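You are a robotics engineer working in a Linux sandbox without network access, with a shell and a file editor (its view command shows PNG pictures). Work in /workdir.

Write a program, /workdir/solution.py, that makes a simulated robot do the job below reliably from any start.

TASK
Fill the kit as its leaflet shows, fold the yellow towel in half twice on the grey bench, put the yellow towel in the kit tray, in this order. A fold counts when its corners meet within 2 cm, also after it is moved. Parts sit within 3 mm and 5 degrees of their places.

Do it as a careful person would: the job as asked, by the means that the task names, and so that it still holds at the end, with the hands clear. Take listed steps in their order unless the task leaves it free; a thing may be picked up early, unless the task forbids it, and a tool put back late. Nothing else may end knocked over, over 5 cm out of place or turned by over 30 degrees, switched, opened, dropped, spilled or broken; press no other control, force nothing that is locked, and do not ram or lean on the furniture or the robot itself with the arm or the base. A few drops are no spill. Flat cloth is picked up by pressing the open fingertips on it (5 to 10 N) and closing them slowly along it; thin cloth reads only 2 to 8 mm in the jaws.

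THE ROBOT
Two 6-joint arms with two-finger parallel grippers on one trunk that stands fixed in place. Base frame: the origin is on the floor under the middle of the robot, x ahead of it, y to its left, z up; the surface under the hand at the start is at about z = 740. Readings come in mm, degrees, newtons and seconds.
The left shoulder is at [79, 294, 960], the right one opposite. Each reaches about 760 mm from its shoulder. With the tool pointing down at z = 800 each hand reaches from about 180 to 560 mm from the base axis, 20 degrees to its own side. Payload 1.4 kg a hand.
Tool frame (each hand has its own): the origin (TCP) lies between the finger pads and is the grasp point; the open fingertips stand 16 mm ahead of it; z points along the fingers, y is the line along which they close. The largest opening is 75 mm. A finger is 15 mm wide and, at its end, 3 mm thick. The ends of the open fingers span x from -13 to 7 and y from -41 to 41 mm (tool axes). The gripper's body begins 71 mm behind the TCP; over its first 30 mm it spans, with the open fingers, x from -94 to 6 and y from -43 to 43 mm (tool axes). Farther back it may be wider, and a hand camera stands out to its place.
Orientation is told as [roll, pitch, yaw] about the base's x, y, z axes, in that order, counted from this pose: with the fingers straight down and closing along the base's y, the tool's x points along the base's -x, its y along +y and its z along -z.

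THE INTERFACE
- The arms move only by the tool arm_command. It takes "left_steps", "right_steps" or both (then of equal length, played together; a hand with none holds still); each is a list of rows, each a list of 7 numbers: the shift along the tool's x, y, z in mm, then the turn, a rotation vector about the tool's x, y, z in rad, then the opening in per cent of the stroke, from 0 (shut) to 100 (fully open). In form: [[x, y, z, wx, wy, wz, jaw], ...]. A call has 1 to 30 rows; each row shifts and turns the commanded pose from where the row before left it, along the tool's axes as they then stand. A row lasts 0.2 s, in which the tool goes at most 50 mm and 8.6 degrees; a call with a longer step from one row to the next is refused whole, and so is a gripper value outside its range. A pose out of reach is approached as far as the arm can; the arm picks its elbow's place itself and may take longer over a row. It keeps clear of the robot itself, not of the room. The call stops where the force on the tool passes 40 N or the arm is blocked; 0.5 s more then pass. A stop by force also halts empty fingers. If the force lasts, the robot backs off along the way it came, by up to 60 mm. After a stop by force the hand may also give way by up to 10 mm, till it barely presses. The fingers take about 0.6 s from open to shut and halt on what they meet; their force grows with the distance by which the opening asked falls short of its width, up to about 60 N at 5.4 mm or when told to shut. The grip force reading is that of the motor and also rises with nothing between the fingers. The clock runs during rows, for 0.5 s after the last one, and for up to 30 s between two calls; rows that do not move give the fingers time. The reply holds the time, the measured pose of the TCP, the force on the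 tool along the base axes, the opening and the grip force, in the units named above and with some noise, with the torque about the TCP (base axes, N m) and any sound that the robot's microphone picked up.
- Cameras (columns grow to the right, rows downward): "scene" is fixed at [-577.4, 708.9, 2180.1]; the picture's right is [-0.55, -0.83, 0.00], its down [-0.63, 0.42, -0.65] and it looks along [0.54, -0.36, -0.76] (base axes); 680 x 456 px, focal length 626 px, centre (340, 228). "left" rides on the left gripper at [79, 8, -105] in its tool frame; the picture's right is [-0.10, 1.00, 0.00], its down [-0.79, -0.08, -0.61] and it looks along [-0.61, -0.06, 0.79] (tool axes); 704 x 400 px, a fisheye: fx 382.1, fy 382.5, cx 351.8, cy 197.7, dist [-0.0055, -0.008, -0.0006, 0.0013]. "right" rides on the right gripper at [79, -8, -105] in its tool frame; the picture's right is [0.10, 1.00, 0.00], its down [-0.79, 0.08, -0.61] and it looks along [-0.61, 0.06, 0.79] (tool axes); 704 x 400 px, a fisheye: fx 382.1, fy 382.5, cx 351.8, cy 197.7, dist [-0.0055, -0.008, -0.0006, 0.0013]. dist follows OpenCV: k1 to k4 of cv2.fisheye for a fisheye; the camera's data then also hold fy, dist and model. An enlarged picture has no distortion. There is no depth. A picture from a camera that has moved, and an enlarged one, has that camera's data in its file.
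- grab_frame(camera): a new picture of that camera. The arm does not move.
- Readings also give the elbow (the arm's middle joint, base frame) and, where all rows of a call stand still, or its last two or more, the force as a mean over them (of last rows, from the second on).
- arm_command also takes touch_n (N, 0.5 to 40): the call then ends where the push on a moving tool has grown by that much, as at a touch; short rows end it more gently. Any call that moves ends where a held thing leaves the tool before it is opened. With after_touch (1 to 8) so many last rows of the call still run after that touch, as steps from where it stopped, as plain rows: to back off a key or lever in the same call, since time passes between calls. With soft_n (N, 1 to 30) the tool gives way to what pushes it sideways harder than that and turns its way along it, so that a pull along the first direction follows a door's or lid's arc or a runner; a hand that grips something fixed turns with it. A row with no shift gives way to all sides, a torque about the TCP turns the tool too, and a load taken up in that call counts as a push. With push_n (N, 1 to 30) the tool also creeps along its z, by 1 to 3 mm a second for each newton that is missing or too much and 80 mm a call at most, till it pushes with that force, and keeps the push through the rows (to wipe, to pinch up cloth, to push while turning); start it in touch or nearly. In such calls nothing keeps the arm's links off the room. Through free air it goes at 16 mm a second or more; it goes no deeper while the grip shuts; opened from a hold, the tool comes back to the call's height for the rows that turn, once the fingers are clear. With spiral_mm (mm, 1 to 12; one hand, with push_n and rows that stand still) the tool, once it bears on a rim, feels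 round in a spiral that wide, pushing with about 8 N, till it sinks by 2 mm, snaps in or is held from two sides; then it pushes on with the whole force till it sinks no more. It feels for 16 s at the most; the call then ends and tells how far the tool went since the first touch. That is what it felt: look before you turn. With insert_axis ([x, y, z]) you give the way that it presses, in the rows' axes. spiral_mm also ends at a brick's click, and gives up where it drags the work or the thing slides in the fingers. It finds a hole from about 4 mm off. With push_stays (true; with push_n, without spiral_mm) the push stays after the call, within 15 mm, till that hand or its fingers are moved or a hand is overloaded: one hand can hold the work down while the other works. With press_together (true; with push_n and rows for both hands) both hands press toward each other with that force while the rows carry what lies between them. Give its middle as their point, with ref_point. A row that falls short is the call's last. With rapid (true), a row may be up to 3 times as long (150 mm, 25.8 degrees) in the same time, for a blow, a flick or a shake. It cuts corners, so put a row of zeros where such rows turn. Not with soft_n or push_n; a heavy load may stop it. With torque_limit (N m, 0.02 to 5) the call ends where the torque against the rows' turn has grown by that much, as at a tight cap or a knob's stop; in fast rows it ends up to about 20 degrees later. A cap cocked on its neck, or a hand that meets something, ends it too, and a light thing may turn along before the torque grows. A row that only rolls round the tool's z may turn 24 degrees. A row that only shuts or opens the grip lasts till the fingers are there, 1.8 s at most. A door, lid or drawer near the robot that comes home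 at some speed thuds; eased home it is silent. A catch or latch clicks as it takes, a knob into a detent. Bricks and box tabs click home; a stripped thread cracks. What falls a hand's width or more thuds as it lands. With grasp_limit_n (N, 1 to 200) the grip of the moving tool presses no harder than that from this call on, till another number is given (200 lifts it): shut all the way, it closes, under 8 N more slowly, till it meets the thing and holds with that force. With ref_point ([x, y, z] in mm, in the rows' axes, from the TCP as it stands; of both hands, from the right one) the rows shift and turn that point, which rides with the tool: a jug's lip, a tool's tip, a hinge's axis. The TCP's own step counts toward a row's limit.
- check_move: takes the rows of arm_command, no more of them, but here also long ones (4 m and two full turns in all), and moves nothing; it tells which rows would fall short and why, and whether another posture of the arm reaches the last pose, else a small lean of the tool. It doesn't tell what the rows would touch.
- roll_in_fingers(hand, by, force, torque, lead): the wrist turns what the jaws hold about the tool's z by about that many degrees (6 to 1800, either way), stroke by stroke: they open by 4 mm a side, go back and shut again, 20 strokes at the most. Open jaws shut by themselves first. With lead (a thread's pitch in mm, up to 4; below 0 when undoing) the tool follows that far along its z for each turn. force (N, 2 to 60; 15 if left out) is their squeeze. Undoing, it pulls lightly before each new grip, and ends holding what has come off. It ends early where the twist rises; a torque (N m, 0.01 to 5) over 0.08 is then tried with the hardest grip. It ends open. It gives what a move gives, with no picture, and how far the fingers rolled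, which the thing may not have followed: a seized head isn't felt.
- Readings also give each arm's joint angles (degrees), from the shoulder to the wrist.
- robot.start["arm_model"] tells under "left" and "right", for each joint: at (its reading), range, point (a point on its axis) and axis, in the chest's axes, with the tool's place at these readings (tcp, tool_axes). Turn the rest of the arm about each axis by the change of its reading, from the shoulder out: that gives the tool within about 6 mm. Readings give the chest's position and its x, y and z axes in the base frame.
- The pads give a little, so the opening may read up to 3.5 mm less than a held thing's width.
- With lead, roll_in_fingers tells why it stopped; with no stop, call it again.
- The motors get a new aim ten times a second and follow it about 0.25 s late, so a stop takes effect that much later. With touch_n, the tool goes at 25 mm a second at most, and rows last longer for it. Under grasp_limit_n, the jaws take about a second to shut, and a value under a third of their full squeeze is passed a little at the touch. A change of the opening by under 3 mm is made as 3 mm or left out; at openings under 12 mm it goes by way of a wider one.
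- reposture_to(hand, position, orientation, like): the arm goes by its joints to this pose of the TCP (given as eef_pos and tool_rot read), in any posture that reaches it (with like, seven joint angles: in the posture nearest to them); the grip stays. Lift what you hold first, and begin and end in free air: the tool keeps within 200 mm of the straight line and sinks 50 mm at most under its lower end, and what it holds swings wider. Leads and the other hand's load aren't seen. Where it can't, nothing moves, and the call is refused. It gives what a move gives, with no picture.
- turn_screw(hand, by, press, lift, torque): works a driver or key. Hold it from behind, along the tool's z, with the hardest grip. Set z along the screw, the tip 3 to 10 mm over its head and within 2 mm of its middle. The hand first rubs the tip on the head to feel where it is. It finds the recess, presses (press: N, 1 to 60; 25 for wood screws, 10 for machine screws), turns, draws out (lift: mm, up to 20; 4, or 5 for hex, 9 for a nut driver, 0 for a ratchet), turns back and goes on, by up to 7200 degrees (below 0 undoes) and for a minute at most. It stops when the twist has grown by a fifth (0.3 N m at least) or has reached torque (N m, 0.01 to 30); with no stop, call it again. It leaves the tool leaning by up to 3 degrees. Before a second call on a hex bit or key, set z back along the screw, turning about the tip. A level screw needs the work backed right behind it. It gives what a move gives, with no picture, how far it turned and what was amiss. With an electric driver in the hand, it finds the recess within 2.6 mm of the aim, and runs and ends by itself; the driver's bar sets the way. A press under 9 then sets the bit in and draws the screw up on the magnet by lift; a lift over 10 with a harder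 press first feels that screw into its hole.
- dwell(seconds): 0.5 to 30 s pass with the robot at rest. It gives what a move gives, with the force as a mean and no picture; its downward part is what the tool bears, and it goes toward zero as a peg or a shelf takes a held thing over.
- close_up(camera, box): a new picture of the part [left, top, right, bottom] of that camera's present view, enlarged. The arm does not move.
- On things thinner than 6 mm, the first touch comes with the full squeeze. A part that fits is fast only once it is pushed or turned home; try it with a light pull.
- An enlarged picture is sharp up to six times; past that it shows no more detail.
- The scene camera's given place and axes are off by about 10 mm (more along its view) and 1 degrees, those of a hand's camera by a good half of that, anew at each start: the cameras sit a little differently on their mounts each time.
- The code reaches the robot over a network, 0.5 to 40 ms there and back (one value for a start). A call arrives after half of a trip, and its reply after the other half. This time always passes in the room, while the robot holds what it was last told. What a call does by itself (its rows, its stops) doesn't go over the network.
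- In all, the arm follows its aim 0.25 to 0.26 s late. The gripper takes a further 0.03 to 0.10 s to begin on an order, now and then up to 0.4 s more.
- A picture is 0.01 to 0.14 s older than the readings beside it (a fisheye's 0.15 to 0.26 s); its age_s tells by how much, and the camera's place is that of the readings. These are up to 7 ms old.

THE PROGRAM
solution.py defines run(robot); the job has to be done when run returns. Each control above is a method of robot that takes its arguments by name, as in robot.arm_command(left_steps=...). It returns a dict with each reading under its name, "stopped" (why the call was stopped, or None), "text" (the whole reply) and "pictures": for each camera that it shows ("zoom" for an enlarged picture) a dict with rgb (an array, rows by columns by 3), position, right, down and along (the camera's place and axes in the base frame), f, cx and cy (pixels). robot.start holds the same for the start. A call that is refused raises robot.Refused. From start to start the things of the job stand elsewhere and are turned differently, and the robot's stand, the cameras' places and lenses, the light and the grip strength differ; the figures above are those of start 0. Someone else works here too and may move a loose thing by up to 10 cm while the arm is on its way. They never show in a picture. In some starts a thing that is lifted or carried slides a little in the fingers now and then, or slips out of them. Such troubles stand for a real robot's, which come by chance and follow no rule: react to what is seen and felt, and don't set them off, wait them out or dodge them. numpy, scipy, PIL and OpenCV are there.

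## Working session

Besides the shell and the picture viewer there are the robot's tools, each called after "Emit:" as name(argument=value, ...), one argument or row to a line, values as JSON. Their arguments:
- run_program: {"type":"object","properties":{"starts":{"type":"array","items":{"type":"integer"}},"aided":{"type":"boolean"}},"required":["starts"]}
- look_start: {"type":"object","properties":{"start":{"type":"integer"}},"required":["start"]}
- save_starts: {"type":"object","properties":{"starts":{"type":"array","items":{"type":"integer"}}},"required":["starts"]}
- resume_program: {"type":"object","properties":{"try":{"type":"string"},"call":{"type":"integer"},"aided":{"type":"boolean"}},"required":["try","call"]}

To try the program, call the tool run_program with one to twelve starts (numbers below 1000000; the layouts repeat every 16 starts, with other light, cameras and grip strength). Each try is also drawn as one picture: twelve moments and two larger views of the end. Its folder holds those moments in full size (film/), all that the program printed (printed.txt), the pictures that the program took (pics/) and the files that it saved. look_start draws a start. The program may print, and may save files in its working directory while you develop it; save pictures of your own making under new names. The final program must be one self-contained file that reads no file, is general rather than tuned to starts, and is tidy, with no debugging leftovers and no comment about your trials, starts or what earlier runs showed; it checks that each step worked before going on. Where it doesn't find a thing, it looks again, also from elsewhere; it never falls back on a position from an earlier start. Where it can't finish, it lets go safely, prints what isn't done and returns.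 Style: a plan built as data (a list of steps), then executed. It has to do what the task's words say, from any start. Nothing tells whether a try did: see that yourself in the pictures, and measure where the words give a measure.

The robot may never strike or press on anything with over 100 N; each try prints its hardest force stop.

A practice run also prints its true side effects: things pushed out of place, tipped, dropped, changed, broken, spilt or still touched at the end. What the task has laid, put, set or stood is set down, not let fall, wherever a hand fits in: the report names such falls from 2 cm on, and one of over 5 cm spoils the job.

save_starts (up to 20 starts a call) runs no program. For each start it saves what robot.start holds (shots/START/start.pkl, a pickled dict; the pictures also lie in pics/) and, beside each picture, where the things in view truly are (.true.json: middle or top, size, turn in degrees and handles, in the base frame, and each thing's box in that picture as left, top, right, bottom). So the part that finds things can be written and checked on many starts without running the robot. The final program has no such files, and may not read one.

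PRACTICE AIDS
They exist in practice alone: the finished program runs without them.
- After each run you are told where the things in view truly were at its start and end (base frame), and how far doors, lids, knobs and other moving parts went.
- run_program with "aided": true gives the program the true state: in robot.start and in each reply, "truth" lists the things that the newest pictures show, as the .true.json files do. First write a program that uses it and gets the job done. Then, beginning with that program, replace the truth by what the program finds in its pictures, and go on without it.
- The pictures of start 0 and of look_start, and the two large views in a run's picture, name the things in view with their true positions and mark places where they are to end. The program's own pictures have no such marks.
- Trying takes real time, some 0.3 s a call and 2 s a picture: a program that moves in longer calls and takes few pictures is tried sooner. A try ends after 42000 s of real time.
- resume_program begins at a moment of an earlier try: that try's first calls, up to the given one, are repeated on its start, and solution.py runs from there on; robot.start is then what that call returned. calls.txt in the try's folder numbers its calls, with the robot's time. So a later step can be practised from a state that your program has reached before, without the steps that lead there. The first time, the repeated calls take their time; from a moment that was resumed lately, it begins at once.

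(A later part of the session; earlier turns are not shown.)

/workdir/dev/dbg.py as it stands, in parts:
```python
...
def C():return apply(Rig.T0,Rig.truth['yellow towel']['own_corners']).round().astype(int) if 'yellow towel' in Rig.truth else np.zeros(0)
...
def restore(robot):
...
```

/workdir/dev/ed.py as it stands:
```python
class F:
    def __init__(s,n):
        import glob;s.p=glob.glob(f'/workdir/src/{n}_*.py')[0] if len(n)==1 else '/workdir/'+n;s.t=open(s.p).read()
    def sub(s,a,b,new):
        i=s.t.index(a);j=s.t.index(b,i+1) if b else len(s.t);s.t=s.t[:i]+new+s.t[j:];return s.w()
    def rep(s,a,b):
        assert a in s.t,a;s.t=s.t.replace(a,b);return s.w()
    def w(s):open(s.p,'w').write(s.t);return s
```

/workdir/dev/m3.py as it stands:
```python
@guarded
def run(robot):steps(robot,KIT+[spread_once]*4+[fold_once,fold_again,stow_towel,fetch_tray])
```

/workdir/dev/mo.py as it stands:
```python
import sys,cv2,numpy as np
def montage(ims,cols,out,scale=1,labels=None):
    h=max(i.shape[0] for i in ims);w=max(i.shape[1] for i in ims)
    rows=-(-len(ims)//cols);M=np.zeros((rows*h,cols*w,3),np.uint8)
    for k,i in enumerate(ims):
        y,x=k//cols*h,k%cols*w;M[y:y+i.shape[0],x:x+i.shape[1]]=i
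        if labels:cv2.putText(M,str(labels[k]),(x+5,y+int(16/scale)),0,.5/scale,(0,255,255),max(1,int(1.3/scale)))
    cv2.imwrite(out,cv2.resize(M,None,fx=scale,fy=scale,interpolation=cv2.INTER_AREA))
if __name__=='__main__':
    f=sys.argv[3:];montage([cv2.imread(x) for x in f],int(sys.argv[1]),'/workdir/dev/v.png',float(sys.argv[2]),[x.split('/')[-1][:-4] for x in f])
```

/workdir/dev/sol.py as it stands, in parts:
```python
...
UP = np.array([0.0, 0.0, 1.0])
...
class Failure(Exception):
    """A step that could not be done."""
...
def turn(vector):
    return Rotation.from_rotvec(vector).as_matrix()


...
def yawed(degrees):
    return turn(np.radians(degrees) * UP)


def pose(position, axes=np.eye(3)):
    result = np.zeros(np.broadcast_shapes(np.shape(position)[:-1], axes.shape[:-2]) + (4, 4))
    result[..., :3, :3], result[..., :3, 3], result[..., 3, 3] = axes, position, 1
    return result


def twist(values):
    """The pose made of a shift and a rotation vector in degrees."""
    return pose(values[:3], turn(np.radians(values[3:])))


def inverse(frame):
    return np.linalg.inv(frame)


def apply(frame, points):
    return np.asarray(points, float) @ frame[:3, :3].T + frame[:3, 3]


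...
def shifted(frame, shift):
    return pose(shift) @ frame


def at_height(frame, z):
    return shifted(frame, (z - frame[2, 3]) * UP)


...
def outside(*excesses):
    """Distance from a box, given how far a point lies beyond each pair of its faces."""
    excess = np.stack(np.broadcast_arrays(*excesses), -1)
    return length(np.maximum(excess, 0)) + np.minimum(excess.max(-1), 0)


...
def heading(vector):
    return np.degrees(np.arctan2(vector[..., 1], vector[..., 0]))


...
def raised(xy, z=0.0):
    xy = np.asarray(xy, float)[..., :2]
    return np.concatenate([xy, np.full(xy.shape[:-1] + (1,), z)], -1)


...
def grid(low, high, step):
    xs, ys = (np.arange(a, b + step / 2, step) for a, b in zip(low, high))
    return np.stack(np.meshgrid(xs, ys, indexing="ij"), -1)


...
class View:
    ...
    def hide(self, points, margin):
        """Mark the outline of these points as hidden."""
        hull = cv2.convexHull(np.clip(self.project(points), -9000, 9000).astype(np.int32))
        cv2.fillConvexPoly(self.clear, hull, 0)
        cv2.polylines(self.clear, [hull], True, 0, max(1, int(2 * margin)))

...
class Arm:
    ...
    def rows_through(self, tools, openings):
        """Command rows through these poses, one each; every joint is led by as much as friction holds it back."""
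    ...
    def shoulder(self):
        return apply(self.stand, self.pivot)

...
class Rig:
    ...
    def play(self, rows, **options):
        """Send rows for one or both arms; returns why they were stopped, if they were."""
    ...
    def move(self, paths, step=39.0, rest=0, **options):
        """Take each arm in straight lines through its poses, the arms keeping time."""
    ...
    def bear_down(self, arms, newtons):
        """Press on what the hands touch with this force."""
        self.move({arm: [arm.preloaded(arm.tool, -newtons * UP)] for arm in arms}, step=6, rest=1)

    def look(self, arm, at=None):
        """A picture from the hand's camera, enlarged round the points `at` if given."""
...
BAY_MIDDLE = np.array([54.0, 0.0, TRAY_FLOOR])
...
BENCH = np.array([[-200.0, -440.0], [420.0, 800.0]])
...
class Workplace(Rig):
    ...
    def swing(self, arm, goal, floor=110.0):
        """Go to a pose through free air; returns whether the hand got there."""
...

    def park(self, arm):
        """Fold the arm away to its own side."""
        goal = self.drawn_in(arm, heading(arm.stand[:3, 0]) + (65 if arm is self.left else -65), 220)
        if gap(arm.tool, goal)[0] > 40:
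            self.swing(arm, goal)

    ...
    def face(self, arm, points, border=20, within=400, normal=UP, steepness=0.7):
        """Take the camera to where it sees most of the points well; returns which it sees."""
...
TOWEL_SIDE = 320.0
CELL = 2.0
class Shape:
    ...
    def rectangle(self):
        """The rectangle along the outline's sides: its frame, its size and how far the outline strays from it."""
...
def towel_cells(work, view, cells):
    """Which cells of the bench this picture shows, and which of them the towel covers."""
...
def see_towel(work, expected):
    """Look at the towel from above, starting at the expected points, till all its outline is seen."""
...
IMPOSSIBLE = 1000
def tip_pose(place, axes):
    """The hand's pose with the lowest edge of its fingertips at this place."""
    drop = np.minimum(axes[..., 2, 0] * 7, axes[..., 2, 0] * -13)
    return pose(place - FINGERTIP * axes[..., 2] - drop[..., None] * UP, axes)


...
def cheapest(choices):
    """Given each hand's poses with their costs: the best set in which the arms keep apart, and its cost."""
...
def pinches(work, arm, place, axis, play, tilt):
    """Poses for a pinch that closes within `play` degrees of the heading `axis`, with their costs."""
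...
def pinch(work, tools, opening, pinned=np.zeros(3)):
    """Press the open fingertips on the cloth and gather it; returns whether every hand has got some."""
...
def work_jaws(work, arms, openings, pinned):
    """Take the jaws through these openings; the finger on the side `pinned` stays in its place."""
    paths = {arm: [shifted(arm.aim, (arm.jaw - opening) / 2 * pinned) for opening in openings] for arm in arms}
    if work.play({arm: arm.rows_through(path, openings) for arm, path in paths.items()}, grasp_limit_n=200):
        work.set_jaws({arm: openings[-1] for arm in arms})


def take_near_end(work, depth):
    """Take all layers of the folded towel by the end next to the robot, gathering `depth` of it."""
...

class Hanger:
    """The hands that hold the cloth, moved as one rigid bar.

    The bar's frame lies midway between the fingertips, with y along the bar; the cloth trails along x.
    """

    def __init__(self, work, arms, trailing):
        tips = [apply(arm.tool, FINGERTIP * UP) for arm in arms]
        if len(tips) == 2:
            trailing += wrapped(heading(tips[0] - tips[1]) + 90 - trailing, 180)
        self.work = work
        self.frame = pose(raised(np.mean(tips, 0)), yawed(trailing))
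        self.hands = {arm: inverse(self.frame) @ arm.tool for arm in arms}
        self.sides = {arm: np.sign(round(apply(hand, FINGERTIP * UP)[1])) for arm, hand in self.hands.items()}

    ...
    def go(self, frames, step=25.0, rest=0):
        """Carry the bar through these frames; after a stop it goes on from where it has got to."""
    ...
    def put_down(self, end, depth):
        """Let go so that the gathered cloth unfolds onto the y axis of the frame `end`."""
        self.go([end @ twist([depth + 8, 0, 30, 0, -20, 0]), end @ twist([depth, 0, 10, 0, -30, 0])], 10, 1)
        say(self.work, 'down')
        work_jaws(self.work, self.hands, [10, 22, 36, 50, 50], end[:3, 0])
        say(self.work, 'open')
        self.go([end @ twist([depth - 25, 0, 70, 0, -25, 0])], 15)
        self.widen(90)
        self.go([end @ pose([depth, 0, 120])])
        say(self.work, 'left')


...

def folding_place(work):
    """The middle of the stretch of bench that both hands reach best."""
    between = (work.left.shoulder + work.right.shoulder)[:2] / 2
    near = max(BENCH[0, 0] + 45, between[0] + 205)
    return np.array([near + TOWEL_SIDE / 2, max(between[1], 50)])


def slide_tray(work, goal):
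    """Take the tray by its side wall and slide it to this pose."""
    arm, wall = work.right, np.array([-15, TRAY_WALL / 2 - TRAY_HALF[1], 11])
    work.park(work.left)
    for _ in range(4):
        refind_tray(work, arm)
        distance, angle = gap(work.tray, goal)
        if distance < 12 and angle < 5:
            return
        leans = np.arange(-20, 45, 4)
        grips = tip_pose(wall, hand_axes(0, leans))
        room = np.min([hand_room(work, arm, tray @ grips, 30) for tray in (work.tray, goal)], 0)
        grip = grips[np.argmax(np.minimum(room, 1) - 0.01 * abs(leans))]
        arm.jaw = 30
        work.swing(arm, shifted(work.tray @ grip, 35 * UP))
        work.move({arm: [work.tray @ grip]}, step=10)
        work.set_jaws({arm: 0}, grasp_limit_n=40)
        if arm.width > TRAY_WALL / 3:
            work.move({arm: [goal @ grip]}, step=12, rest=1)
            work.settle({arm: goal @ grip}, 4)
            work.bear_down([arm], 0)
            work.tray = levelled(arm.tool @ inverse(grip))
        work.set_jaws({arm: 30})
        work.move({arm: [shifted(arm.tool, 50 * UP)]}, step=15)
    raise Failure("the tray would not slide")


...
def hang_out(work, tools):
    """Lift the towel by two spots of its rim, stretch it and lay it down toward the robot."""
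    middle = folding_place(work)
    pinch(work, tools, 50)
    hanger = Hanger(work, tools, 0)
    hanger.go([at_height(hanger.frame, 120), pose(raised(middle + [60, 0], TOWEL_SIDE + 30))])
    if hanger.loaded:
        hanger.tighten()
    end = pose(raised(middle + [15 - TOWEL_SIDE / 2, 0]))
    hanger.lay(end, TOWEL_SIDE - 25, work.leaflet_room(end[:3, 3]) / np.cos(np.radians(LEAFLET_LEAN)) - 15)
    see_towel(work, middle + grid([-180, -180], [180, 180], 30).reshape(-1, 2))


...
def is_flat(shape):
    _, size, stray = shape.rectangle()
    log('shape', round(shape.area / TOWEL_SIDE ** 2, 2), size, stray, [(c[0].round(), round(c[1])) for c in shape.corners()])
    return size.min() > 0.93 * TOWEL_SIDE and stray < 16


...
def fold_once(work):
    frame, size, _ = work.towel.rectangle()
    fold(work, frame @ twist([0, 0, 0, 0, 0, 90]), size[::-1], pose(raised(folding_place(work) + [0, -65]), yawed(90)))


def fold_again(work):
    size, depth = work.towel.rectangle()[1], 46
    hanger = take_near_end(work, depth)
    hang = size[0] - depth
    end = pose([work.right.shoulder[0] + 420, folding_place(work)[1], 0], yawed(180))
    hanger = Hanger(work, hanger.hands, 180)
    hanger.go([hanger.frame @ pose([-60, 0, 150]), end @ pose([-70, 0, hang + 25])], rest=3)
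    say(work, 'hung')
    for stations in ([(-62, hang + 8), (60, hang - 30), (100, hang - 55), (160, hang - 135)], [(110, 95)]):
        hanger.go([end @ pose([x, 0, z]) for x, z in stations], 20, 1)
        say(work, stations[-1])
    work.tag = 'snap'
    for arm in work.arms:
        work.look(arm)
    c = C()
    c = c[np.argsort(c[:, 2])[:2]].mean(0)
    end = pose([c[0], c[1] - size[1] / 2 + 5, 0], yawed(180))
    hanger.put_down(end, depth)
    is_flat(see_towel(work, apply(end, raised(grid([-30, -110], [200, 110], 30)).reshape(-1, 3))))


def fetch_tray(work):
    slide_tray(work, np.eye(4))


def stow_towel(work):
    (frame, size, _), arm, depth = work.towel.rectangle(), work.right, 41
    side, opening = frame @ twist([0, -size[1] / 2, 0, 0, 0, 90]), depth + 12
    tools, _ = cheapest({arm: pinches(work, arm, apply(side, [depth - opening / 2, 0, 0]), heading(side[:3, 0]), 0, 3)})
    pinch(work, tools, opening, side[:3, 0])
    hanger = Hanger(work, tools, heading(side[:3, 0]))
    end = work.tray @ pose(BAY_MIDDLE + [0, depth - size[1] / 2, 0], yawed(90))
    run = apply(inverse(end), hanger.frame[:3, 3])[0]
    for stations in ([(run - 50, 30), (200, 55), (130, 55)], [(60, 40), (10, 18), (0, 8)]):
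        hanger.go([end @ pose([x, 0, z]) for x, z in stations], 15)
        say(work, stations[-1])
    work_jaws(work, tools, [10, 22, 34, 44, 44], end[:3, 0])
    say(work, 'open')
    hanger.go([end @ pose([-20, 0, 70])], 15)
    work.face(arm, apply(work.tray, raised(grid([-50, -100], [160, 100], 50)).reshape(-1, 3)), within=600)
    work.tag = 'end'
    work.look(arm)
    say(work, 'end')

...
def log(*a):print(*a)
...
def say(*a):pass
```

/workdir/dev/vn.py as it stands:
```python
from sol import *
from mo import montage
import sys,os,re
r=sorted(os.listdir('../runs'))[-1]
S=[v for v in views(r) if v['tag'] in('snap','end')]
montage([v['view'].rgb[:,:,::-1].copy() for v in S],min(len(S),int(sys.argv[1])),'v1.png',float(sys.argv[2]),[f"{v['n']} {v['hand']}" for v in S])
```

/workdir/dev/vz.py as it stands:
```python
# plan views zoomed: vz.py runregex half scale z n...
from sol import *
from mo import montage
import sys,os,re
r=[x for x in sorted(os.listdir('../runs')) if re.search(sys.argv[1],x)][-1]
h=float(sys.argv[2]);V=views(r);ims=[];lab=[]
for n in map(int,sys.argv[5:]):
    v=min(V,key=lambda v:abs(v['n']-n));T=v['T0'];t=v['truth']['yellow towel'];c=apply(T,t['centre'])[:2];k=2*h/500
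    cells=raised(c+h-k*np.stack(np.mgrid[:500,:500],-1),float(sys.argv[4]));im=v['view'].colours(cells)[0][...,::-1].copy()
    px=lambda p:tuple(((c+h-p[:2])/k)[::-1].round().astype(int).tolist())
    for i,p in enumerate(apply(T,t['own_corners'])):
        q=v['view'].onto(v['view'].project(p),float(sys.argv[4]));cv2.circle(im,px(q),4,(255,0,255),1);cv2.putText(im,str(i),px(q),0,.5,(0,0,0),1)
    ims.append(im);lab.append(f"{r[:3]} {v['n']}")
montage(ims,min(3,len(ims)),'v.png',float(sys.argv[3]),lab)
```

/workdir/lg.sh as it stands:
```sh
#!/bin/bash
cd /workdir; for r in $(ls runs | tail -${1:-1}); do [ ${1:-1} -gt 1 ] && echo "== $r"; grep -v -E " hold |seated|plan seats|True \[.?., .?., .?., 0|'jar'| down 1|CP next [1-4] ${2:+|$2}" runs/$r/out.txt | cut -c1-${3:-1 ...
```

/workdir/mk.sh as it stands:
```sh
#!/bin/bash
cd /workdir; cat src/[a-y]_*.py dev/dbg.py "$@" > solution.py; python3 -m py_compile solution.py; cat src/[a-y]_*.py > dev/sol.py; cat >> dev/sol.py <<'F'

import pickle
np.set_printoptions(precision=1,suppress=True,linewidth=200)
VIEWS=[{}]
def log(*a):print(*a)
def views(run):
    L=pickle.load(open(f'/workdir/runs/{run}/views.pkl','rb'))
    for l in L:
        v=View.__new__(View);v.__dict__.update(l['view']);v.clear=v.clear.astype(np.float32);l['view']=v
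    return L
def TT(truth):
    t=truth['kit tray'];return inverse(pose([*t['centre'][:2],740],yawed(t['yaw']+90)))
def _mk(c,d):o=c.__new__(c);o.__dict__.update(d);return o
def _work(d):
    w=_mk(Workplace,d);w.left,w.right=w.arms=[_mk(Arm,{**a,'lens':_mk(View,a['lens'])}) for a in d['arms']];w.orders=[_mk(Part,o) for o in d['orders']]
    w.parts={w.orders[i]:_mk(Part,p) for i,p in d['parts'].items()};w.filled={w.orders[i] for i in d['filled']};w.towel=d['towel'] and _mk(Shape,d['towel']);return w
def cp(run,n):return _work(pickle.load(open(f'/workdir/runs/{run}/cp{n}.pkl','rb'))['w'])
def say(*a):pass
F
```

Emit:
resume_program(
  try="061_start12",
  call=267,
  aided=true,
)

```text
start 12: the program ran to its end; ended at 569 s after 17 calls; force stops 0; side effects: none; picture: runs/064_start12/film.png
truly, at the start (base frame, mm): red plum stamp middle [544.0, -384.0, 760.0], turned -145.0 degrees; blue wave stamp middle [236.0, -366.0, 760.0], turned -152.0 degrees; green pine stamp middle [437.0, -390.0, 760.0], turned 10.0 degrees; purple iris stamp middle [486.0, -334.0, 760.0], turned -20.0 degrees; red ink jar middle [313.0, -261.0, 760.0], turned 162.0 degrees; blue ink jar middle [334.0, -370.0, 760.0], turned -70.0 degrees; green ink jar middle [480.0, -277.0, 760.0], turned 2.0 degrees; yellow towel middle [368.0, 324.0, 759.0], its own corners [[394.0, 341.0, 741.0], [380.0, 239.0, 746.0], [397.0, 271.0, 793.0], [275.0, 432.0, 741.0]], 26% lying open; grey bench top [535.0, 80.0, 740.0], turned 90.0 degrees; kit tray top [449.0, -105.0, 745.0], turned 90.0 degrees; kit tray middle [395.0, -105.0, 753.0], turned -90.0 degrees
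truly, at the end (base frame, mm): red plum stamp middle [266.0, -317.0, 765.0], turned -91.0 degrees; blue wave stamp middle [265.0, -369.0, 765.0], turned -91.0 degrees; green pine stamp middle [263.0, -421.0, 765.0], turned -91.0 degrees; purple iris stamp middle [262.0, -475.0, 765.0], turned -91.0 degrees; red ink jar middle [316.0, -333.0, 765.0], turned -127.0 degrees; blue ink jar middle [314.0, -396.0, 765.0], turned -86.0 degrees; green ink jar middle [314.0, -462.0, 765.0], turned -45.0 degrees; yellow towel middle [414.0, -54.0, 751.0], its own corners [[476.0, 27.0, 741.0], [489.0, 29.0, 750.0], [486.0, 35.0, 754.0], [409.0, -111.0, 741.0]], 25% lying open; grey bench top [535.0, 80.0, 740.0], turned 90.0 degrees; kit tray top [454.0, -399.0, 745.0], turned 89.0 degrees; kit tray middle [400.0, -398.0, 753.0], turned -91.0 degrees
```

```bash
cd /workdir && ./lg.sh; cd dev; python3 vz.py . 120 .8 6 999
```

```text
273: pressed 58.0, 3 58.0, 4 [[-1. , 0.9, 0.3], [-0.4, 0.2, 0.7]]
274: pinned 4.8, 5 3.6, 5 [[5.9, -3. , 2.3], [8.7, 2.5, 2.3]]
274: shut 4.8, 5 3.6, 5 [[90, 181, 5], [90, 179, 18], [88, 184, 24], [122, 172, 1]]
275: hung 4.6, 161 3.6, 162 [[18, 188, 158], [17, 185, 173], [16, 190, 177], [49, 34, 2]]
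276: mid 4.4, 60 3.6, 61 [[22, 136, 57], [23, 134, 72], [23, 138, 77], [-11, -5, 1]]
277: down 4.8, 11 3.6, 13 [[66, 132, 7], [69, 130, 22], [68, 135, 27], [14, -5, 1]]
278: open 50.2, 10 50.2, 16 [[81, 132, 1], [94, 134, 10], [91, 140, 14], [14, -6, 1]]
280: left 50.3, 121 50.2, 121 [[81, 132, 1], [94, 134, 10], [91, 140, 14], [14, -6, 1]]
284: shape 0.27 [158.1 178.4] 10.89 [[-42., -40.], 94, [111., -19.], 96, [101., 131.], 108, [-45., 135.], 101]
284: real time 127
```

View /workdir/dev/v.png

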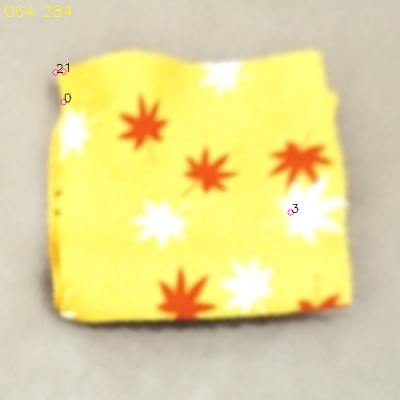

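```bash
cd /workdir && cat > dev/e9.py <<'E'
@guarded
def run(robot):
    work,_=restore(robot)
    (frame, size, _), arm, depth = work.towel.rectangle(), work.right, 41
    side, opening = frame @ twist([0, -size[1] / 2, 0, 0, 0, 90]), depth + 12
    tools, _ = cheapest({arm: pinches(work, arm, apply(side, [depth - opening / 2, 0, 0]), heading(side[:3, 0]), 0, 3)})
    pinch(work, tools, opening, side[:3, 0]*1.25)
    h = Hanger(work, tools, heading(side[:3, 0]));hang=size[1]-depth
    end = work.tray @ pose(BAY_MIDDLE + [0, depth - size[1] / 2-8, 0], yawed(90))
    h.go([h.frame@pose([30,0,70]),h.frame@pose([40,0,hang+25])],15,1);say(work,'hung')
    work.face(work.left,raised(grid(h.place-[90,5],h.place+[90,5],10),60).reshape(-1,3),normal=np.array([0,.8,.6]),steepness=.5,within=500)
    work.tag='snap';work.look(work.left)
    for st in ([(195,hang+25)],[(90,hang-15)],[(34,65)],[(0,10)]):
        h.go([end@pose([x,0,z]) for x,z in st],15,1);say(work,st)
    work_jaws(work, tools, [10, 22, 34, 44, 44], end[:3, 0])
    h.go([end @ pose([-20, 0, 70])], 15)
    work.park(work.left)
    work.face(arm, apply(work.tray, raised(grid([-50, -100], [160, 100], 50)).reshape(-1, 3)), within=600)
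    work.look(arm)
    say(work, 'end')
E
./mk.sh dev/e9.py
```

```text
(no output)
```

Emit:
resume_program(
  try="061_start12",
  call=267,
  aided=true,
)

```text
start 12: the program ran to its end; ended at 566 s after 19 calls; force stops 0; side effects: none; picture: runs/065_start12/film.png
truly, at the start (base frame, mm): red plum stamp middle [544.0, -384.0, 760.0], turned -145.0 degrees; blue wave stamp middle [236.0, -366.0, 760.0], turned -152.0 degrees; green pine stamp middle [437.0, -390.0, 760.0], turned 10.0 degrees; purple iris stamp middle [486.0, -334.0, 760.0], turned -20.0 degrees; red ink jar middle [313.0, -261.0, 760.0], turned 162.0 degrees; blue ink jar middle [334.0, -370.0, 760.0], turned -70.0 degrees; green ink jar middle [480.0, -277.0, 760.0], turned 2.0 degrees; yellow towel middle [368.0, 324.0, 759.0], its own corners [[394.0, 341.0, 741.0], [380.0, 239.0, 746.0], [397.0, 271.0, 793.0], [275.0, 432.0, 741.0]], 26% lying open; grey bench top [535.0, 80.0, 740.0], turned 90.0 degrees; kit tray top [449.0, -105.0, 745.0], turned 90.0 degrees; kit tray middle [395.0, -105.0, 753.0], turned -90.0 degrees
truly, at the end (base frame, mm): red plum stamp middle [266.0, -317.0, 765.0], turned -91.0 degrees; blue wave stamp middle [265.0, -369.0, 765.0], turned -91.0 degrees; green pine stamp middle [263.0, -421.0, 765.0], turned -91.0 degrees; purple iris stamp middle [262.0, -475.0, 765.0], turned -91.0 degrees; red ink jar middle [316.0, -333.0, 765.0], turned -127.0 degrees; blue ink jar middle [314.0, -396.0, 765.0], turned -86.0 degrees; green ink jar middle [314.0, -462.0, 765.0], turned -45.0 degrees; yellow towel middle [466.0, -394.0, 750.0], its own corners [[559.0, -333.0, 746.0], [559.0, -334.0, 748.0], [555.0, -339.0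, 753.0], [526.0, -306.0, 746.0]], 28% lying open; grey bench top [535.0, 80.0, 740.0], turned 90.0 degrees; kit tray top [454.0, -399.0, 745.0], turned 89.0 degrees; kit tray middle [400.0, -398.0, 753.0], turned -91.0 degrees
```

```bash
cd /workdir && ./lg.sh; cd dev; python3 vn.py 2 .8
```

```text
273: pressed 50.0, 200 53.0, 1 [[-1.1, 0.4, 1.3]]
274: pinned 50.0, 200 3.2, 3 [[-3.9, -10.5, 3.]]
274: shut 50.0, 200 3.2, 3 [[131, 176, 2], [131, 177, 6], [125, 163, 16], [127, 174, 1]]
275: hung 50.0, 200 3.2, 157 [[142, 80, 51], [140, 87, 56], [136, 100, 61], [107, 74, 17]]
278: [195, 155.07] 50.0, 223 3.2, 162 [[162, -163, 54], [161, -154, 59], [158, -121, 66], [126, -170, 21]]
279: [90, 115.07] 50.0, 223 3.2, 123 [[168, -204, 28], [166, -205, 32], [162, -205, 36], [137, -174, 27]]
280: [34, 65] 50.0, 223 3.2, 71 [[165, -231, 6], [165, -233, 8], [160, -236, 11], [134, -203, 6]]
281: [0, 10] 50.0, 223 3.2, 22 [[164, -234, 7], [164, -236, 10], [158, -240, 18], [132, -206, 6]]
286: end 50.0, 197 44.4, 379 [[164, -228, 6], [164, -229, 8], [160, -234, 13], [131, -201, 6]]
286: real time 150
```

View /workdir/dev/v1.png

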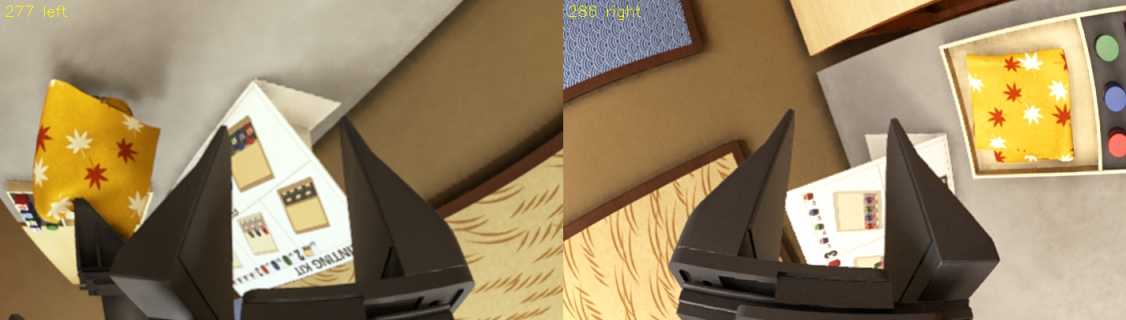

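```bash
cd /workdir && cat > dev/e9.py <<'E'
TILT=55
@guarded
def run(robot):
    work,_=restore(robot)
    (frame, size, _), arm, L = work.towel.rectangle(), work.right, work.left
    side, opening = frame @ twist([0, -size[1] / 2, 0, 0, 0, 90]), 30
    pin,_=cheapest({L:pinches(work,L,apply(side,[110,0,2]),heading(side[:3,0]),0,-20)})
    L.jaw=0;work.swing(L,shifted(pin[L],50*UP));work.move({L:[shifted(pin[L],3*UP)]},step=8);work.bear_down([L],5);say(work,'pin')
    tools,_=cheapest({arm:pinches(work,arm,apply(side,[0,0,30]),heading(side[:3,0]),0,TILT)})
    ax=tools[arm][:3,:3];s=-np.sign(ax[2,1]);log(ax)
    def at(x,z,o=opening):return pose(apply(side,[x,0,z]),ax)@pose([3,-s*(o/2+3),-16])
    def rep(t):log(t,arm.width,apply(inverse(side)@arm.tool,[-3,s*(arm.width/2+3),16]),C().tolist())
    arm.jaw=opening;work.swing(arm,at(-20,50));work.move({arm:[at(-15,10),at(-15,0)]},step=6,rest=1);rep('touch')
    work.bear_down([arm],3);rep('press');a=arm.aim
    work.tag='snap'
    for d in (25,48):
        work.move({arm:[shifted(a,d*side[:3,0])]},step=4,rest=1);rep(d);work.look(arm,apply(side,raised(grid([-30,-60],[90,60],30)).reshape(-1,3)))
    work_jaws(work,[arm],[24,18,12,6,0,0],s*ax[:,1]);rep('shut');work.look(arm,apply(side,raised(grid([-30,-60],[90,60],30)).reshape(-1,3)))
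    work.move({L:[shifted(L.tool,60*UP)]},step=15);rep('free')
    work.move({arm:[at(-20,40,0),at(-120,40,0)]},step=15);rep('drag')
E
./mk.sh dev/e9.py; sed -i "s/v\['view'\].rgb\[:,:,::-1\].copy()/cv2.resize(v['view'].rgb[:,:,::-1],(560,400))/" dev/vn.py
```

```text
(no output)
```

Emit:
resume_program(
  try="061_start12",
  call=267,
  aided=true,
)

```text
start 12: the program ran to its end; ended at 540 s after 15 calls; force stops 0; side effects: kit towel is still touched; picture: runs/066_start12/film.png
truly, at the start (base frame, mm): red plum stamp middle [544.0, -384.0, 760.0], turned -145.0 degrees; blue wave stamp middle [236.0, -366.0, 760.0], turned -152.0 degrees; green pine stamp middle [437.0, -390.0, 760.0], turned 10.0 degrees; purple iris stamp middle [486.0, -334.0, 760.0], turned -20.0 degrees; red ink jar middle [313.0, -261.0, 760.0], turned 162.0 degrees; blue ink jar middle [334.0, -370.0, 760.0], turned -70.0 degrees; green ink jar middle [480.0, -277.0, 760.0], turned 2.0 degrees; yellow towel middle [368.0, 324.0, 759.0], its own corners [[394.0, 341.0, 741.0], [380.0, 239.0, 746.0], [397.0, 271.0, 793.0], [275.0, 432.0, 741.0]], 26% lying open; grey bench top [535.0, 80.0, 740.0], turned 90.0 degrees; kit tray top [449.0, -105.0, 745.0], turned 90.0 degrees; kit tray middle [395.0, -105.0, 753.0], turned -90.0 degrees
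truly, at the end (base frame, mm): red plum stamp middle [266.0, -317.0, 765.0], turned -91.0 degrees; blue wave stamp middle [265.0, -369.0, 765.0], turned -91.0 degrees; green pine stamp middle [263.0, -421.0, 765.0], turned -91.0 degrees; purple iris stamp middle [262.0, -475.0, 765.0], turned -91.0 degrees; red ink jar middle [316.0, -333.0, 765.0], turned -127.0 degrees; blue ink jar middle [314.0, -396.0, 765.0], turned -86.0 degrees; green ink jar middle [314.0, -462.0, 765.0], turned -45.0 degrees; yellow towel middle [418.0, -149.0, 758.0], its own corners [[499.0, -81.0, 742.0], [499.0, -79.0, 747.0], [489.0, -82.0, 748.0], [496.0, -83.0, 741.0]], 23% lying open; grey bench top [535.0, 80.0, 740.0], turned 90.0 degrees; kit tray top [454.0, -399.0, 745.0], turned 89.0 degrees; kit tray middle [400.0, -398.0, 753.0], turned -91.0 degrees; kit leaflet middle [728.0, -167.0, 873.0], turned -96.0 degrees
```

```bash
cd /workdir && ./lg.sh; cd dev; python3 vn.py 3 .7
```

```text
271: pin 0.0, 4 50.0, 201 [[125, 186, 2], [124, 188, 7], [114, 186, 13], [121, 184, 1]]
271: [[-1. 0. 0.1]
 [0.1 0.6 0.8]
 [-0. 0.8 -0.6]]
273: touch 29.9 [-13.2 -4.1 1.2] [[125, 186, 2], [124, 188, 7], [114, 186, 13], [121, 184, 1]]
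274: press 29.8 [-13.2 -3.3 -0.2] [[125, 186, 2], [124, 188, 7], [114, 186, 13], [121, 184, 1]]
275: 25 29.8 [-5.5 -7.9 0.3] [[125, 186, 2], [124, 188, 7], [114, 186, 13], [121, 184, 1]]
277: 48 29.9 [29.5 -12. 0.5] [[125, 186, 2], [124, 188, 8], [115, 187, 9], [121, 184, 1]]
279: shut 7.0 [34.4 -10.6 1.2] [[125, 186, 2], [124, 188, 7], [114, 186, 13], [121, 184, 1]]
281: free 7.0 [34.5 -10.6 1.3] [[123, 187, 2], [123, 190, 8], [113, 188, 8], [120, 185, 1]]
282: drag 6.5 [-121.9 -0.3 35.9] [[104, 24, 2], [104, 26, 7], [94, 23, 8], [101, 22, 1]]
282: real time 88
```

View /workdir/dev/v1.png

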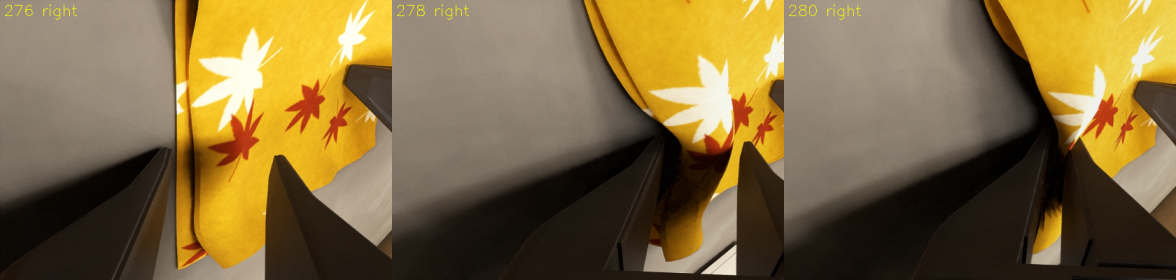

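```bash
cd /workdir/dev && python3 - <<'E'
from ed import F
h=F('h')
h.rep("""        self.hands = {arm: inverse(self.frame) @ arm.tool for arm in arms}
""","""        self.hands = {arm: inverse(at_height(self.frame, tip[2])) @ arm.tool for arm, tip in zip(arms, tips)}
""")
h.rep("[depth + 8, 0, 30, 0, -20, 0]), end @ twist([depth, 0, 10, 0, -30, 0])]","[depth + 8, 0, 36, 0, -20, 0]), end @ twist([depth, 0, 21, 0, -27, 0])]")
h.rep("class Hanger:",'''def scoop(work, side):
    """Pin the bundle with the left hand, and push its edge along the y axis of `side` into the right jaws."""
    left, right = work.arms
    inward, opening, depth = side[:3, 0], 30, 33
    tools, cost = cheapest({arm: pinches(work, arm, apply(side, place), heading(inward), 0, tilt)
                            for arm, place, tilt in ((left, [115, 0, 5], -20), (right, [depth + 10, 0, 25], 55))})
    if cost >= IMPOSSIBLE:
        raise Failure("the folded towel cannot be reached")
    lower = -np.sign(tools[right][2, 1]) * tools[right][:3, 1]
    ready = tip_pose(apply(side, [-15, 0, 0]) - (opening / 2 + 3) * lower, tools[right][:3, :3])
    left.jaw, right.jaw = 0, opening
    for arm, tool, newtons in ((left, tools[left], 5), (right, ready, 3)):
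        work.reach(arm, shifted(tool, 50 * UP))
        work.move({arm: [shifted(tool, 10 * UP), tool]}, step=7, rest=1)
        work.bear_down([arm], newtons)
    work.move({right: [shifted(right.aim, (depth + 15) * inward)]}, step=4, rest=1)
    work_jaws(work, [right], [24, 18, 12, 6, 0, 0], -lower)
    say(work, 'scooped')
    work.move({left: [shifted(left.tool, 60 * UP)]}, step=15)
    return Hanger(work, [right], heading(inward))


class Hanger:''')
h.rep("work_jaws(work, [right], [24, 18, 12, 6, 0, 0], -lower)","work_jaws(work, [right], [24, 18, 12, 6, 0, 0], lower)")
F('c').rep("    def park(self, arm):",'''    def reach(self, arm, goal, floor=110.0):
        if not self.swing(arm, goal, floor):
            raise Failure(f"the {arm.hand} hand did not get where it was sent")

    def park(self, arm):''')
g=F('g');g.t+='''

def lying_end(work, guess, width, lifted):
    """The frame of the strip's end, with x along the strip, as both hands see it past the points `lifted`."""
    cells = apply(guess, raised(grid([-80, -width / 2 - 50], [60, width / 2 + 50], CELL), 2))
    points, covered = [], []
    for arm in work.arms:
        work.tag = 'snap'
        view = work.look(arm)
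        view.hide(lifted, 4)
        seen, cloth = towel_cells(work, view, cells)
        points.append(cells[seen])
        covered.append(cloth[seen])
    points, covered = np.concatenate(points), np.concatenate(covered)

    def frame(values):
        return guess @ pose(raised(values[:2]), yawed(values[2]))

    def misfits(values, blur):
        x, y, _ = apply(inverse(frame(values)), points).T
        return np.r_[0.5 - 0.5 * np.tanh(outside(-x, abs(y) - width / 2) / blur) - covered, 0.01 * values]

    values = np.zeros(3)
    for blur in (12, 3):
        values = least_squares(misfits, values, args=(blur,)).x
    log('lying end', values, len(points), covered.mean(), np.mean(abs(misfits(values, 1)) > 0.5), apply(frame(values), [0, -width / 2, 0]))
    return frame(values)
''';g.w()
f=F('i')
f.sub("def folding_place","def slide_tray",'''def folding_place(work, aside=0.0):
    """The middle of the stretch of bench that both hands reach best.

    With `aside` = 1, it lies as far left as suits the left hand at its far side and the right at its near side.
    """
    x, y = (work.left.shoulder + work.right.shoulder)[:2] / 2
    middle = max(BENCH[0, 0] + 32, x + 205) + TOWEL_SIDE / 2
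    return np.array([middle, max(y + aside * 0.42 * (middle - x), 50)])


''')
f.rep('''lay it down toward the robot."""
    middle = folding_place(work)''','''lay it down toward the robot."""
    middle = folding_place(work, 0.4)''')
f.rep("pose(raised(folding_place(work) + [0, -65]), yawed(90))","pose(raised(folding_place(work, 0.5) + [0, -50]), yawed(90))")
f.sub("def fold_again","def fetch_tray",'''def fold_again(work):
    size, depth = work.towel.rectangle()[1], 46
    hanger = take_near_end(work, depth)
    hang = size[0] - depth
    end = pose([work.right.shoulder[0] + 435, folding_place(work)[1], 0], yawed(180))
    hanger = Hanger(work, hanger.hands, 180)
    hanger.go([hanger.frame @ pose([-60, 0, 150]), end @ pose([-70, 0, hang + 28])], rest=3)
    say(work, 'hung')
    stations = (-62, hang + 11), (60, hang - 27), (100, hang - 52), (160, hang - 132), (110, 98)
    hanger.go([end @ pose([x, 0, z]) for x, z in stations], 20, 2)
    say(work, stations[-1])
    top = apply(hanger.frame, list(itertools.product((-22, 40), np.linspace(-100, 100, 7), (-30, 28))))
    end = lying_end(work, end, size[1], top)
    hanger.put_down(end, depth)
    is_flat(see_towel(work, apply(end, raised(grid([-30, -110], [200, 110], 30)).reshape(-1, 3))))


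''')
f.sub("def stow_towel",None,'''def stow_towel(work):
    (frame, size, _), arm = work.towel.rectangle(), work.right
    hanger = scoop(work, frame @ twist([0, -size[1] / 2, 0, 0, 0, 90]))
    end = work.tray @ pose(BAY_MIDDLE + [0, 28 - size[1] / 2, 0], yawed(90))
    hanger.go([hanger.frame @ pose([-40, 0, 35]), end @ pose([215, 0, 45])], 15)
    say(work, 'wall')
    hanger.go([end @ twist([x, 0, z, 0, tilt, 0]) for x, z, tilt in ((130, 45, 0), (60, 32, 8), (0, 14, 15))], 15, 1)
    say(work, 'in')
    work_jaws(work, [arm], [14, 24, 34, 34], np.zeros(3))
    say(work, 'open')
    hanger.go([end @ twist([-22, 0, 26, 0, 22, 0]), end @ twist([-35, 0, 80, 0, 25, 0])], 10)
    work.park(work.left)
    work.face(arm, apply(work.tray, raised(grid([-50, -100], [160, 100], 50)).reshape(-1, 3)), within=600)
    work.tag = 'end'
    work.look(arm)
    say(work, 'end')
''')
E
cd ..; sed -i 's/,fetch_tray\])/])/' dev/m3.py; ./mk.sh dev/m3.py
```

```text
(no output)
```

Emit:
resume_program(
  try="052_start12",
  call=248,
  aided=true,
)

```text
start 12: the program ran to its end; ended at 564 s after 37 calls; force stops 0; side effects: none; picture: runs/067_start12/film.png
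truly, at the start (base frame, mm): red plum stamp middle [544.0, -384.0, 760.0], turned -145.0 degrees; blue wave stamp middle [236.0, -366.0, 760.0], turned -152.0 degrees; green pine stamp middle [437.0, -390.0, 760.0], turned 10.0 degrees; purple iris stamp middle [486.0, -334.0, 760.0], turned -20.0 degrees; red ink jar middle [313.0, -261.0, 760.0], turned 162.0 degrees; blue ink jar middle [334.0, -370.0, 760.0], turned -70.0 degrees; green ink jar middle [480.0, -277.0, 760.0], turned 2.0 degrees; yellow towel middle [368.0, 324.0, 759.0], its own corners [[394.0, 341.0, 741.0], [380.0, 239.0, 746.0], [397.0, 271.0, 793.0], [275.0, 432.0, 741.0]], 26% lying open; grey bench top [535.0, 80.0, 740.0], turned 90.0 degrees; kit tray top [449.0, -105.0, 745.0], turned 90.0 degrees; kit tray middle [395.0, -105.0, 753.0], turned -90.0 degrees
truly, at the end (base frame, mm): red plum stamp middle [266.0, -317.0, 765.0], turned -91.0 degrees; blue wave stamp middle [265.0, -369.0, 765.0], turned -91.0 degrees; green pine stamp middle [263.0, -421.0, 765.0], turned -91.0 degrees; purple iris stamp middle [262.0, -475.0, 765.0], turned -91.0 degrees; red ink jar middle [316.0, -333.0, 765.0], turned -127.0 degrees; blue ink jar middle [314.0, -396.0, 765.0], turned -86.0 degrees; green ink jar middle [314.0, -462.0, 765.0], turned -45.0 degrees; yellow towel middle [451.0, -349.0, 755.0], its own corners [[425.0, -213.0, 743.0], [534.0, -316.0, 755.0], [527.0, -324.0, 755.0], [423.0, -212.0, 741.0]], 33% lying open; grey bench top [535.0, 80.0, 740.0], turned 90.0 degrees; kit tray top [454.0, -399.0, 745.0], turned 89.0 degrees; kit tray middle [400.0, -398.0, 753.0], turned -91.0 degrees
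```

```bash
cd /workdir && ./lg.sh; cd dev; python3 vn.py 3 .7
```

```text
248: near end [320. 170.5] ['right', 91, 0, 'left', -90, -40]
253: pressed 58.0, 5 58.0, 0 [[-0.5, 0.9, 0.5], [-0.2, -0.9, 0.1]]
254: pinned 4.2, 6 4.9, 1 [[-5.9, -0.9, 1.3], [-4.7, -2.1, 0.9]]
254: shut 4.2, 6 4.9, 1 [[178, 182, 5], [-103, 180, 8], [-95, 174, 1], [177, 181, 1]]
255: hung 4.1, 297 4.6, 299 [[175, 153, 21], [168, 188, 288], [175, 180, 286], [157, 148, 14]]
256: 110, 98 4.1, 97 4.4, 97 [[129, 166, 4], [-7, 188, 94], [-3, 181, 89], [128, 159, 1]]
258: lying end [-21.8 21.9 -4.3] 7407 0.42 0.02 [134.9 166.2 0.]
259: down 4.1, 23 4.4, 22 [[130, 170, 3], [83, 167, 24], [87, 160, 15], [130, 163, 1]]
260: open 49.6, 18 50.0, 21 [[122, 171, 3], [124, 169, 19], [116, 165, 19], [122, 164, 1]]
262: left 49.8, 117 50.0, 118 [[119, 174, 2], [125, 172, 7], [115, 167, 8], [119, 167, 1]]
266: shape 0.26 [160.1 169.] 4.38 [[-18., -1.], 91, [135., 8.], 85, [121., 171.], 92, [-34., 160.], 93]
267: CP next 13 fold_again t 511.8 153
276: scooped 0.0, 4 3.1, 6 [[119, 174, 2], [125, 173, 8], [115, 168, 8], [119, 167, 1]]
278: wall 0.0, 62 3.1, 49 [[88, 76, 2], [140, -6, 9], [130, -11, 10], [90, 71, 1]]
279: in 0.0, 62 2.9, 20 [[29, -107, 3], [139, -211, 16], [132, -219, 15], [28, -107, 1]]
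280: open 0.0, 62 33.8, 20 [[30, -108, 3], [139, -211, 15], [132, -219, 15], [28, -107, 1]]
284: end 0.0, 199 33.8, 387 [[30, -108, 3], [139, -211, 15], [132, -219, 15], [28, -107, 1]]
285: CP next 14 stow_towel t 564.4 291
285: real time 291
```

View /workdir/dev/v1.png

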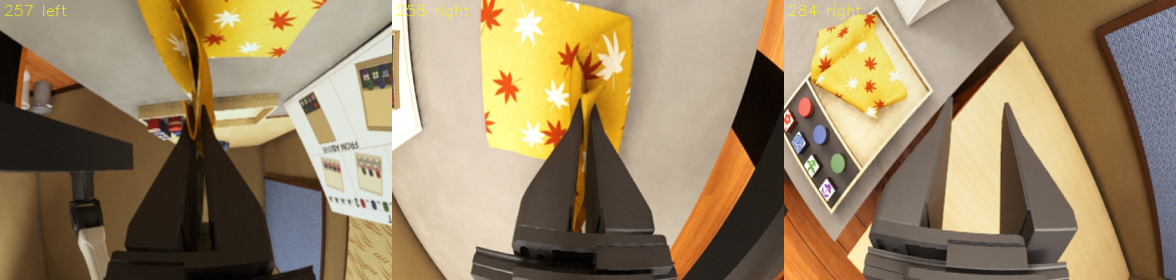

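```bash
cd /workdir/dev && python3 - <<'E'
from ed import F
h=F('h')
h.sub("def scoop(work, side):","class Hanger:",'''def scoop(work, side):
    """Pin the bundle with the left hand, and push its edge along the y axis of `side` into the right jaws."""
    (left, right), inward = work.arms, side[:3, 0]
    tools, cost = cheapest({arm: pinches(work, arm, apply(side, place), heading(inward), 0, tilt)
                            for arm, place, tilt in ((left, [118, 0, 5], -22), (right, [43, 0, 12], 18))})
    if cost >= IMPOSSIBLE:
        raise Failure("the folded towel cannot be reached")
    lower = -np.sign(tools[right][2, 1])

    def scooping(x, z=0.0, tilt=18.0, opening=60.0):
        axes = turn(np.radians(18 - tilt) * side[:3, 1]) @ tools[right][:3, :3]
        return tip_pose(apply(side, [x, 0, z]) - lower * (opening / 2 + 3) * axes[:, 1], axes)

    left.jaw, right.jaw = 0, 60
    for arm, tool in ((left, tools[left]), (right, scooping(-12))):
        work.reach(arm, shifted(tool, 50 * UP))
        work.move({arm: [shifted(tool, 10 * UP), tool]}, step=7, rest=1)
        work.bear_down([arm], 6)
    level = (right.tool - scooping(0))[2, 3]
    for push in (26, 7, 7, 7, 7):
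        work.move({right: [shifted(right.aim, push * inward)]}, step=4)
        log('push', (right.tool - scooping(0))[:3, 3])
        if (right.tool - scooping(12))[:3, 3] @ inward > 0:
            break
    stations = np.linspace([18, level, 18, 60], [35, level + 0.5, 52, 32], 8)
    work.play({right: right.rows_through([scooping(*station) for station in stations], stations[:, 3])})
    work.tag = 'snap'
    work.look(right, apply(side, raised(grid([-30, -60], [90, 60], 30)).reshape(-1, 3)))
    work_jaws(work, [right], [24, 18, 12, 6, 0, 0], lower * right.tool[:3, 1])
    say(work, 'scooped')
    work.look(right, apply(side, raised(grid([-30, -60], [90, 60], 30)).reshape(-1, 3)))
    work.move({left: [shifted(left.tool, 60 * UP)]}, step=15)
    return Hanger(work, [right], heading(inward))


''')
E
cd ..; ./mk.sh dev/m3.py
```

```text
(no output)
```

Emit:
resume_program(
  try="067_start12",
  call=267,
  aided=true,
)

```text
start 12: the program ran to its end; ended at 570 s after 25 calls; force stops 0; side effects: none; picture: runs/068_start12/film.png
truly, at the start (base frame, mm): red plum stamp middle [544.0, -384.0, 760.0], turned -145.0 degrees; blue wave stamp middle [236.0, -366.0, 760.0], turned -152.0 degrees; green pine stamp middle [437.0, -390.0, 760.0], turned 10.0 degrees; purple iris stamp middle [486.0, -334.0, 760.0], turned -20.0 degrees; red ink jar middle [313.0, -261.0, 760.0], turned 162.0 degrees; blue ink jar middle [334.0, -370.0, 760.0], turned -70.0 degrees; green ink jar middle [480.0, -277.0, 760.0], turned 2.0 degrees; yellow towel middle [368.0, 324.0, 759.0], its own corners [[394.0, 341.0, 741.0], [380.0, 239.0, 746.0], [397.0, 271.0, 793.0], [275.0, 432.0, 741.0]], 26% lying open; grey bench top [535.0, 80.0, 740.0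], turned 90.0 degrees; kit tray top [449.0, -105.0, 745.0], turned 90.0 degrees; kit tray middle [395.0, -105.0, 753.0], turned -90.0 degrees
truly, at the end (base frame, mm): red plum stamp middle [266.0, -317.0, 765.0], turned -91.0 degrees; blue wave stamp middle [265.0, -369.0, 765.0], turned -91.0 degrees; green pine stamp middle [263.0, -421.0, 765.0], turned -91.0 degrees; purple iris stamp middle [262.0, -475.0, 765.0], turned -91.0 degrees; red ink jar middle [316.0, -333.0, 765.0], turned -127.0 degrees; blue ink jar middle [314.0, -396.0, 765.0], turned -86.0 degrees; green ink jar middle [314.0, -462.0, 765.0], turned -45.0 degrees; yellow towel middle [457.0, -400.0, 752.0], its own corners [[525.0, -317.0, 748.0], [532.0, -319.0, 751.0], [528.0, -332.0, 753.0], [522.0, -318.0, 746.0]], 25% lying open; grey bench top [535.0, 80.0, 740.0], turned 90.0 degrees; kit tray top [454.0, -399.0, 745.0], turned 89.0 degrees; kit tray middle [400.0, -398.0, 753.0], turned -91.0 degrees
```

```bash
cd /workdir && ./lg.sh; cd dev; python3 vn.py 3 .7
```

```text
275: push [0.6 -8.7 -1.6]
276: push [0.3 -7.6 -2.2]
277: push [0.4 -6.4 -2.9]
278: push [0.3 -5.4 -3.6]
279: push [0.5 -4.3 -4.5]
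282: scooped 0.0, 4 7.1, 9 [[119, 174, 2], [124, 173, 8], [114, 168, 9], [119, 167, 1]]
285: wall 0.0, 61 7.0, 48 [[131, -16, 2], [137, -18, 6], [127, -26, 7], [130, -23, 1]]
286: in 0.0, 61 6.8, 23 [[130, -212, 8], [137, -214, 11], [133, -227, 13], [127, -213, 6]]
287: open 0.0, 61 33.8, 22 [[130, -212, 8], [137, -214, 11], [133, -227, 13], [127, -213, 6]]
291: end 0.0, 197 33.8, 385 [[130, -212, 8], [137, -214, 11], [133, -227, 13], [127, -213, 6]]
292: CP next 14 stow_towel t 569.5 314
292: real time 314
```

View /workdir/dev/v1.png

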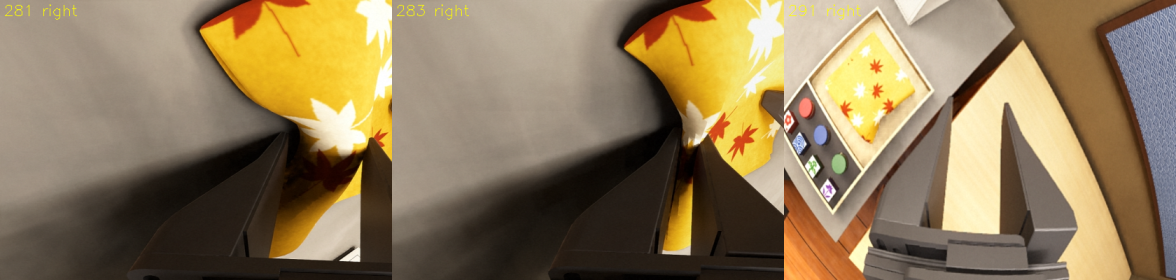

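```bash
cd /workdir/dev && python3 - <<'E'
from ed import F
h=F('h')
h.sub("    left.jaw, right.jaw = 0, 60","class Hanger:",'''    left.jaw, right.jaw = 0, 60
    for arm, tool in ((left, tools[left]), (right, scooping(-12, -3))):
        work.reach(arm, shifted(tool, 50 * UP))
        work.move({arm: [shifted(tool, 10 * UP), tool]}, step=7, rest=1)
    work.bear_down([left], 5)
    stations = np.vstack([np.linspace([-8, -4, 18, 60], [22, -4, 18, 60], 7), np.linspace([24, -4, 22, 57], [36, -1, 52, 32], 6)])
    for part in (stations[:7], stations[7:]):
        work.play({right: right.rows_through([scooping(*station) for station in part], part[:, 3])})
        log('push', (right.tool - scooping(0, 0, *part[-1, 2:]))[:3, 3])
    work_jaws(work, [right], [24, 16, 8, 0, 0], lower * right.tool[:3, 1])
    say(work, 'scooped')
    work.move({left: [shifted(left.tool, 60 * UP)]}, step=15)
    work.tag = 'snap'
    work.look(right)


''')
f=F('i')
f.sub("def stow_towel","    end = work.tray @ pose(BAY","""def take_bundle(work):
    frame, size, _ = work.towel.rectangle()
    scoop(work, frame @ twist([0, -size[1] / 2, 0, 0, 0, 90]))


def stow_towel(work):
    (frame, size, _), arm = work.towel.rectangle(), work.right
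    hanger = Hanger(work, [arm], heading(frame[:3, 1]))
""")
f.sub("    hanger.go([hanger.frame @ pose([-40, 0, 35])","    work_jaws(work, [arm], [14","""    hanger.go([hanger.frame @ pose([-30, 0, 45]), end @ pose([215, 0, 70])], 15)
    say(work, 'wall')
    for x, z, tilt in ((130, 82, 10), (75, 90, 15), (35, 75, 15), (0, 10, 15)):
        hanger.go([end @ twist([x, 0, z, 0, tilt, 0])], 15)
        say(work, (x, z))
""")
E
cd ..; sed -i 's/,stow_towel/,take_bundle,stow_towel/' dev/m3.py; ./mk.sh dev/m3.py
```

```text
(no output)
```

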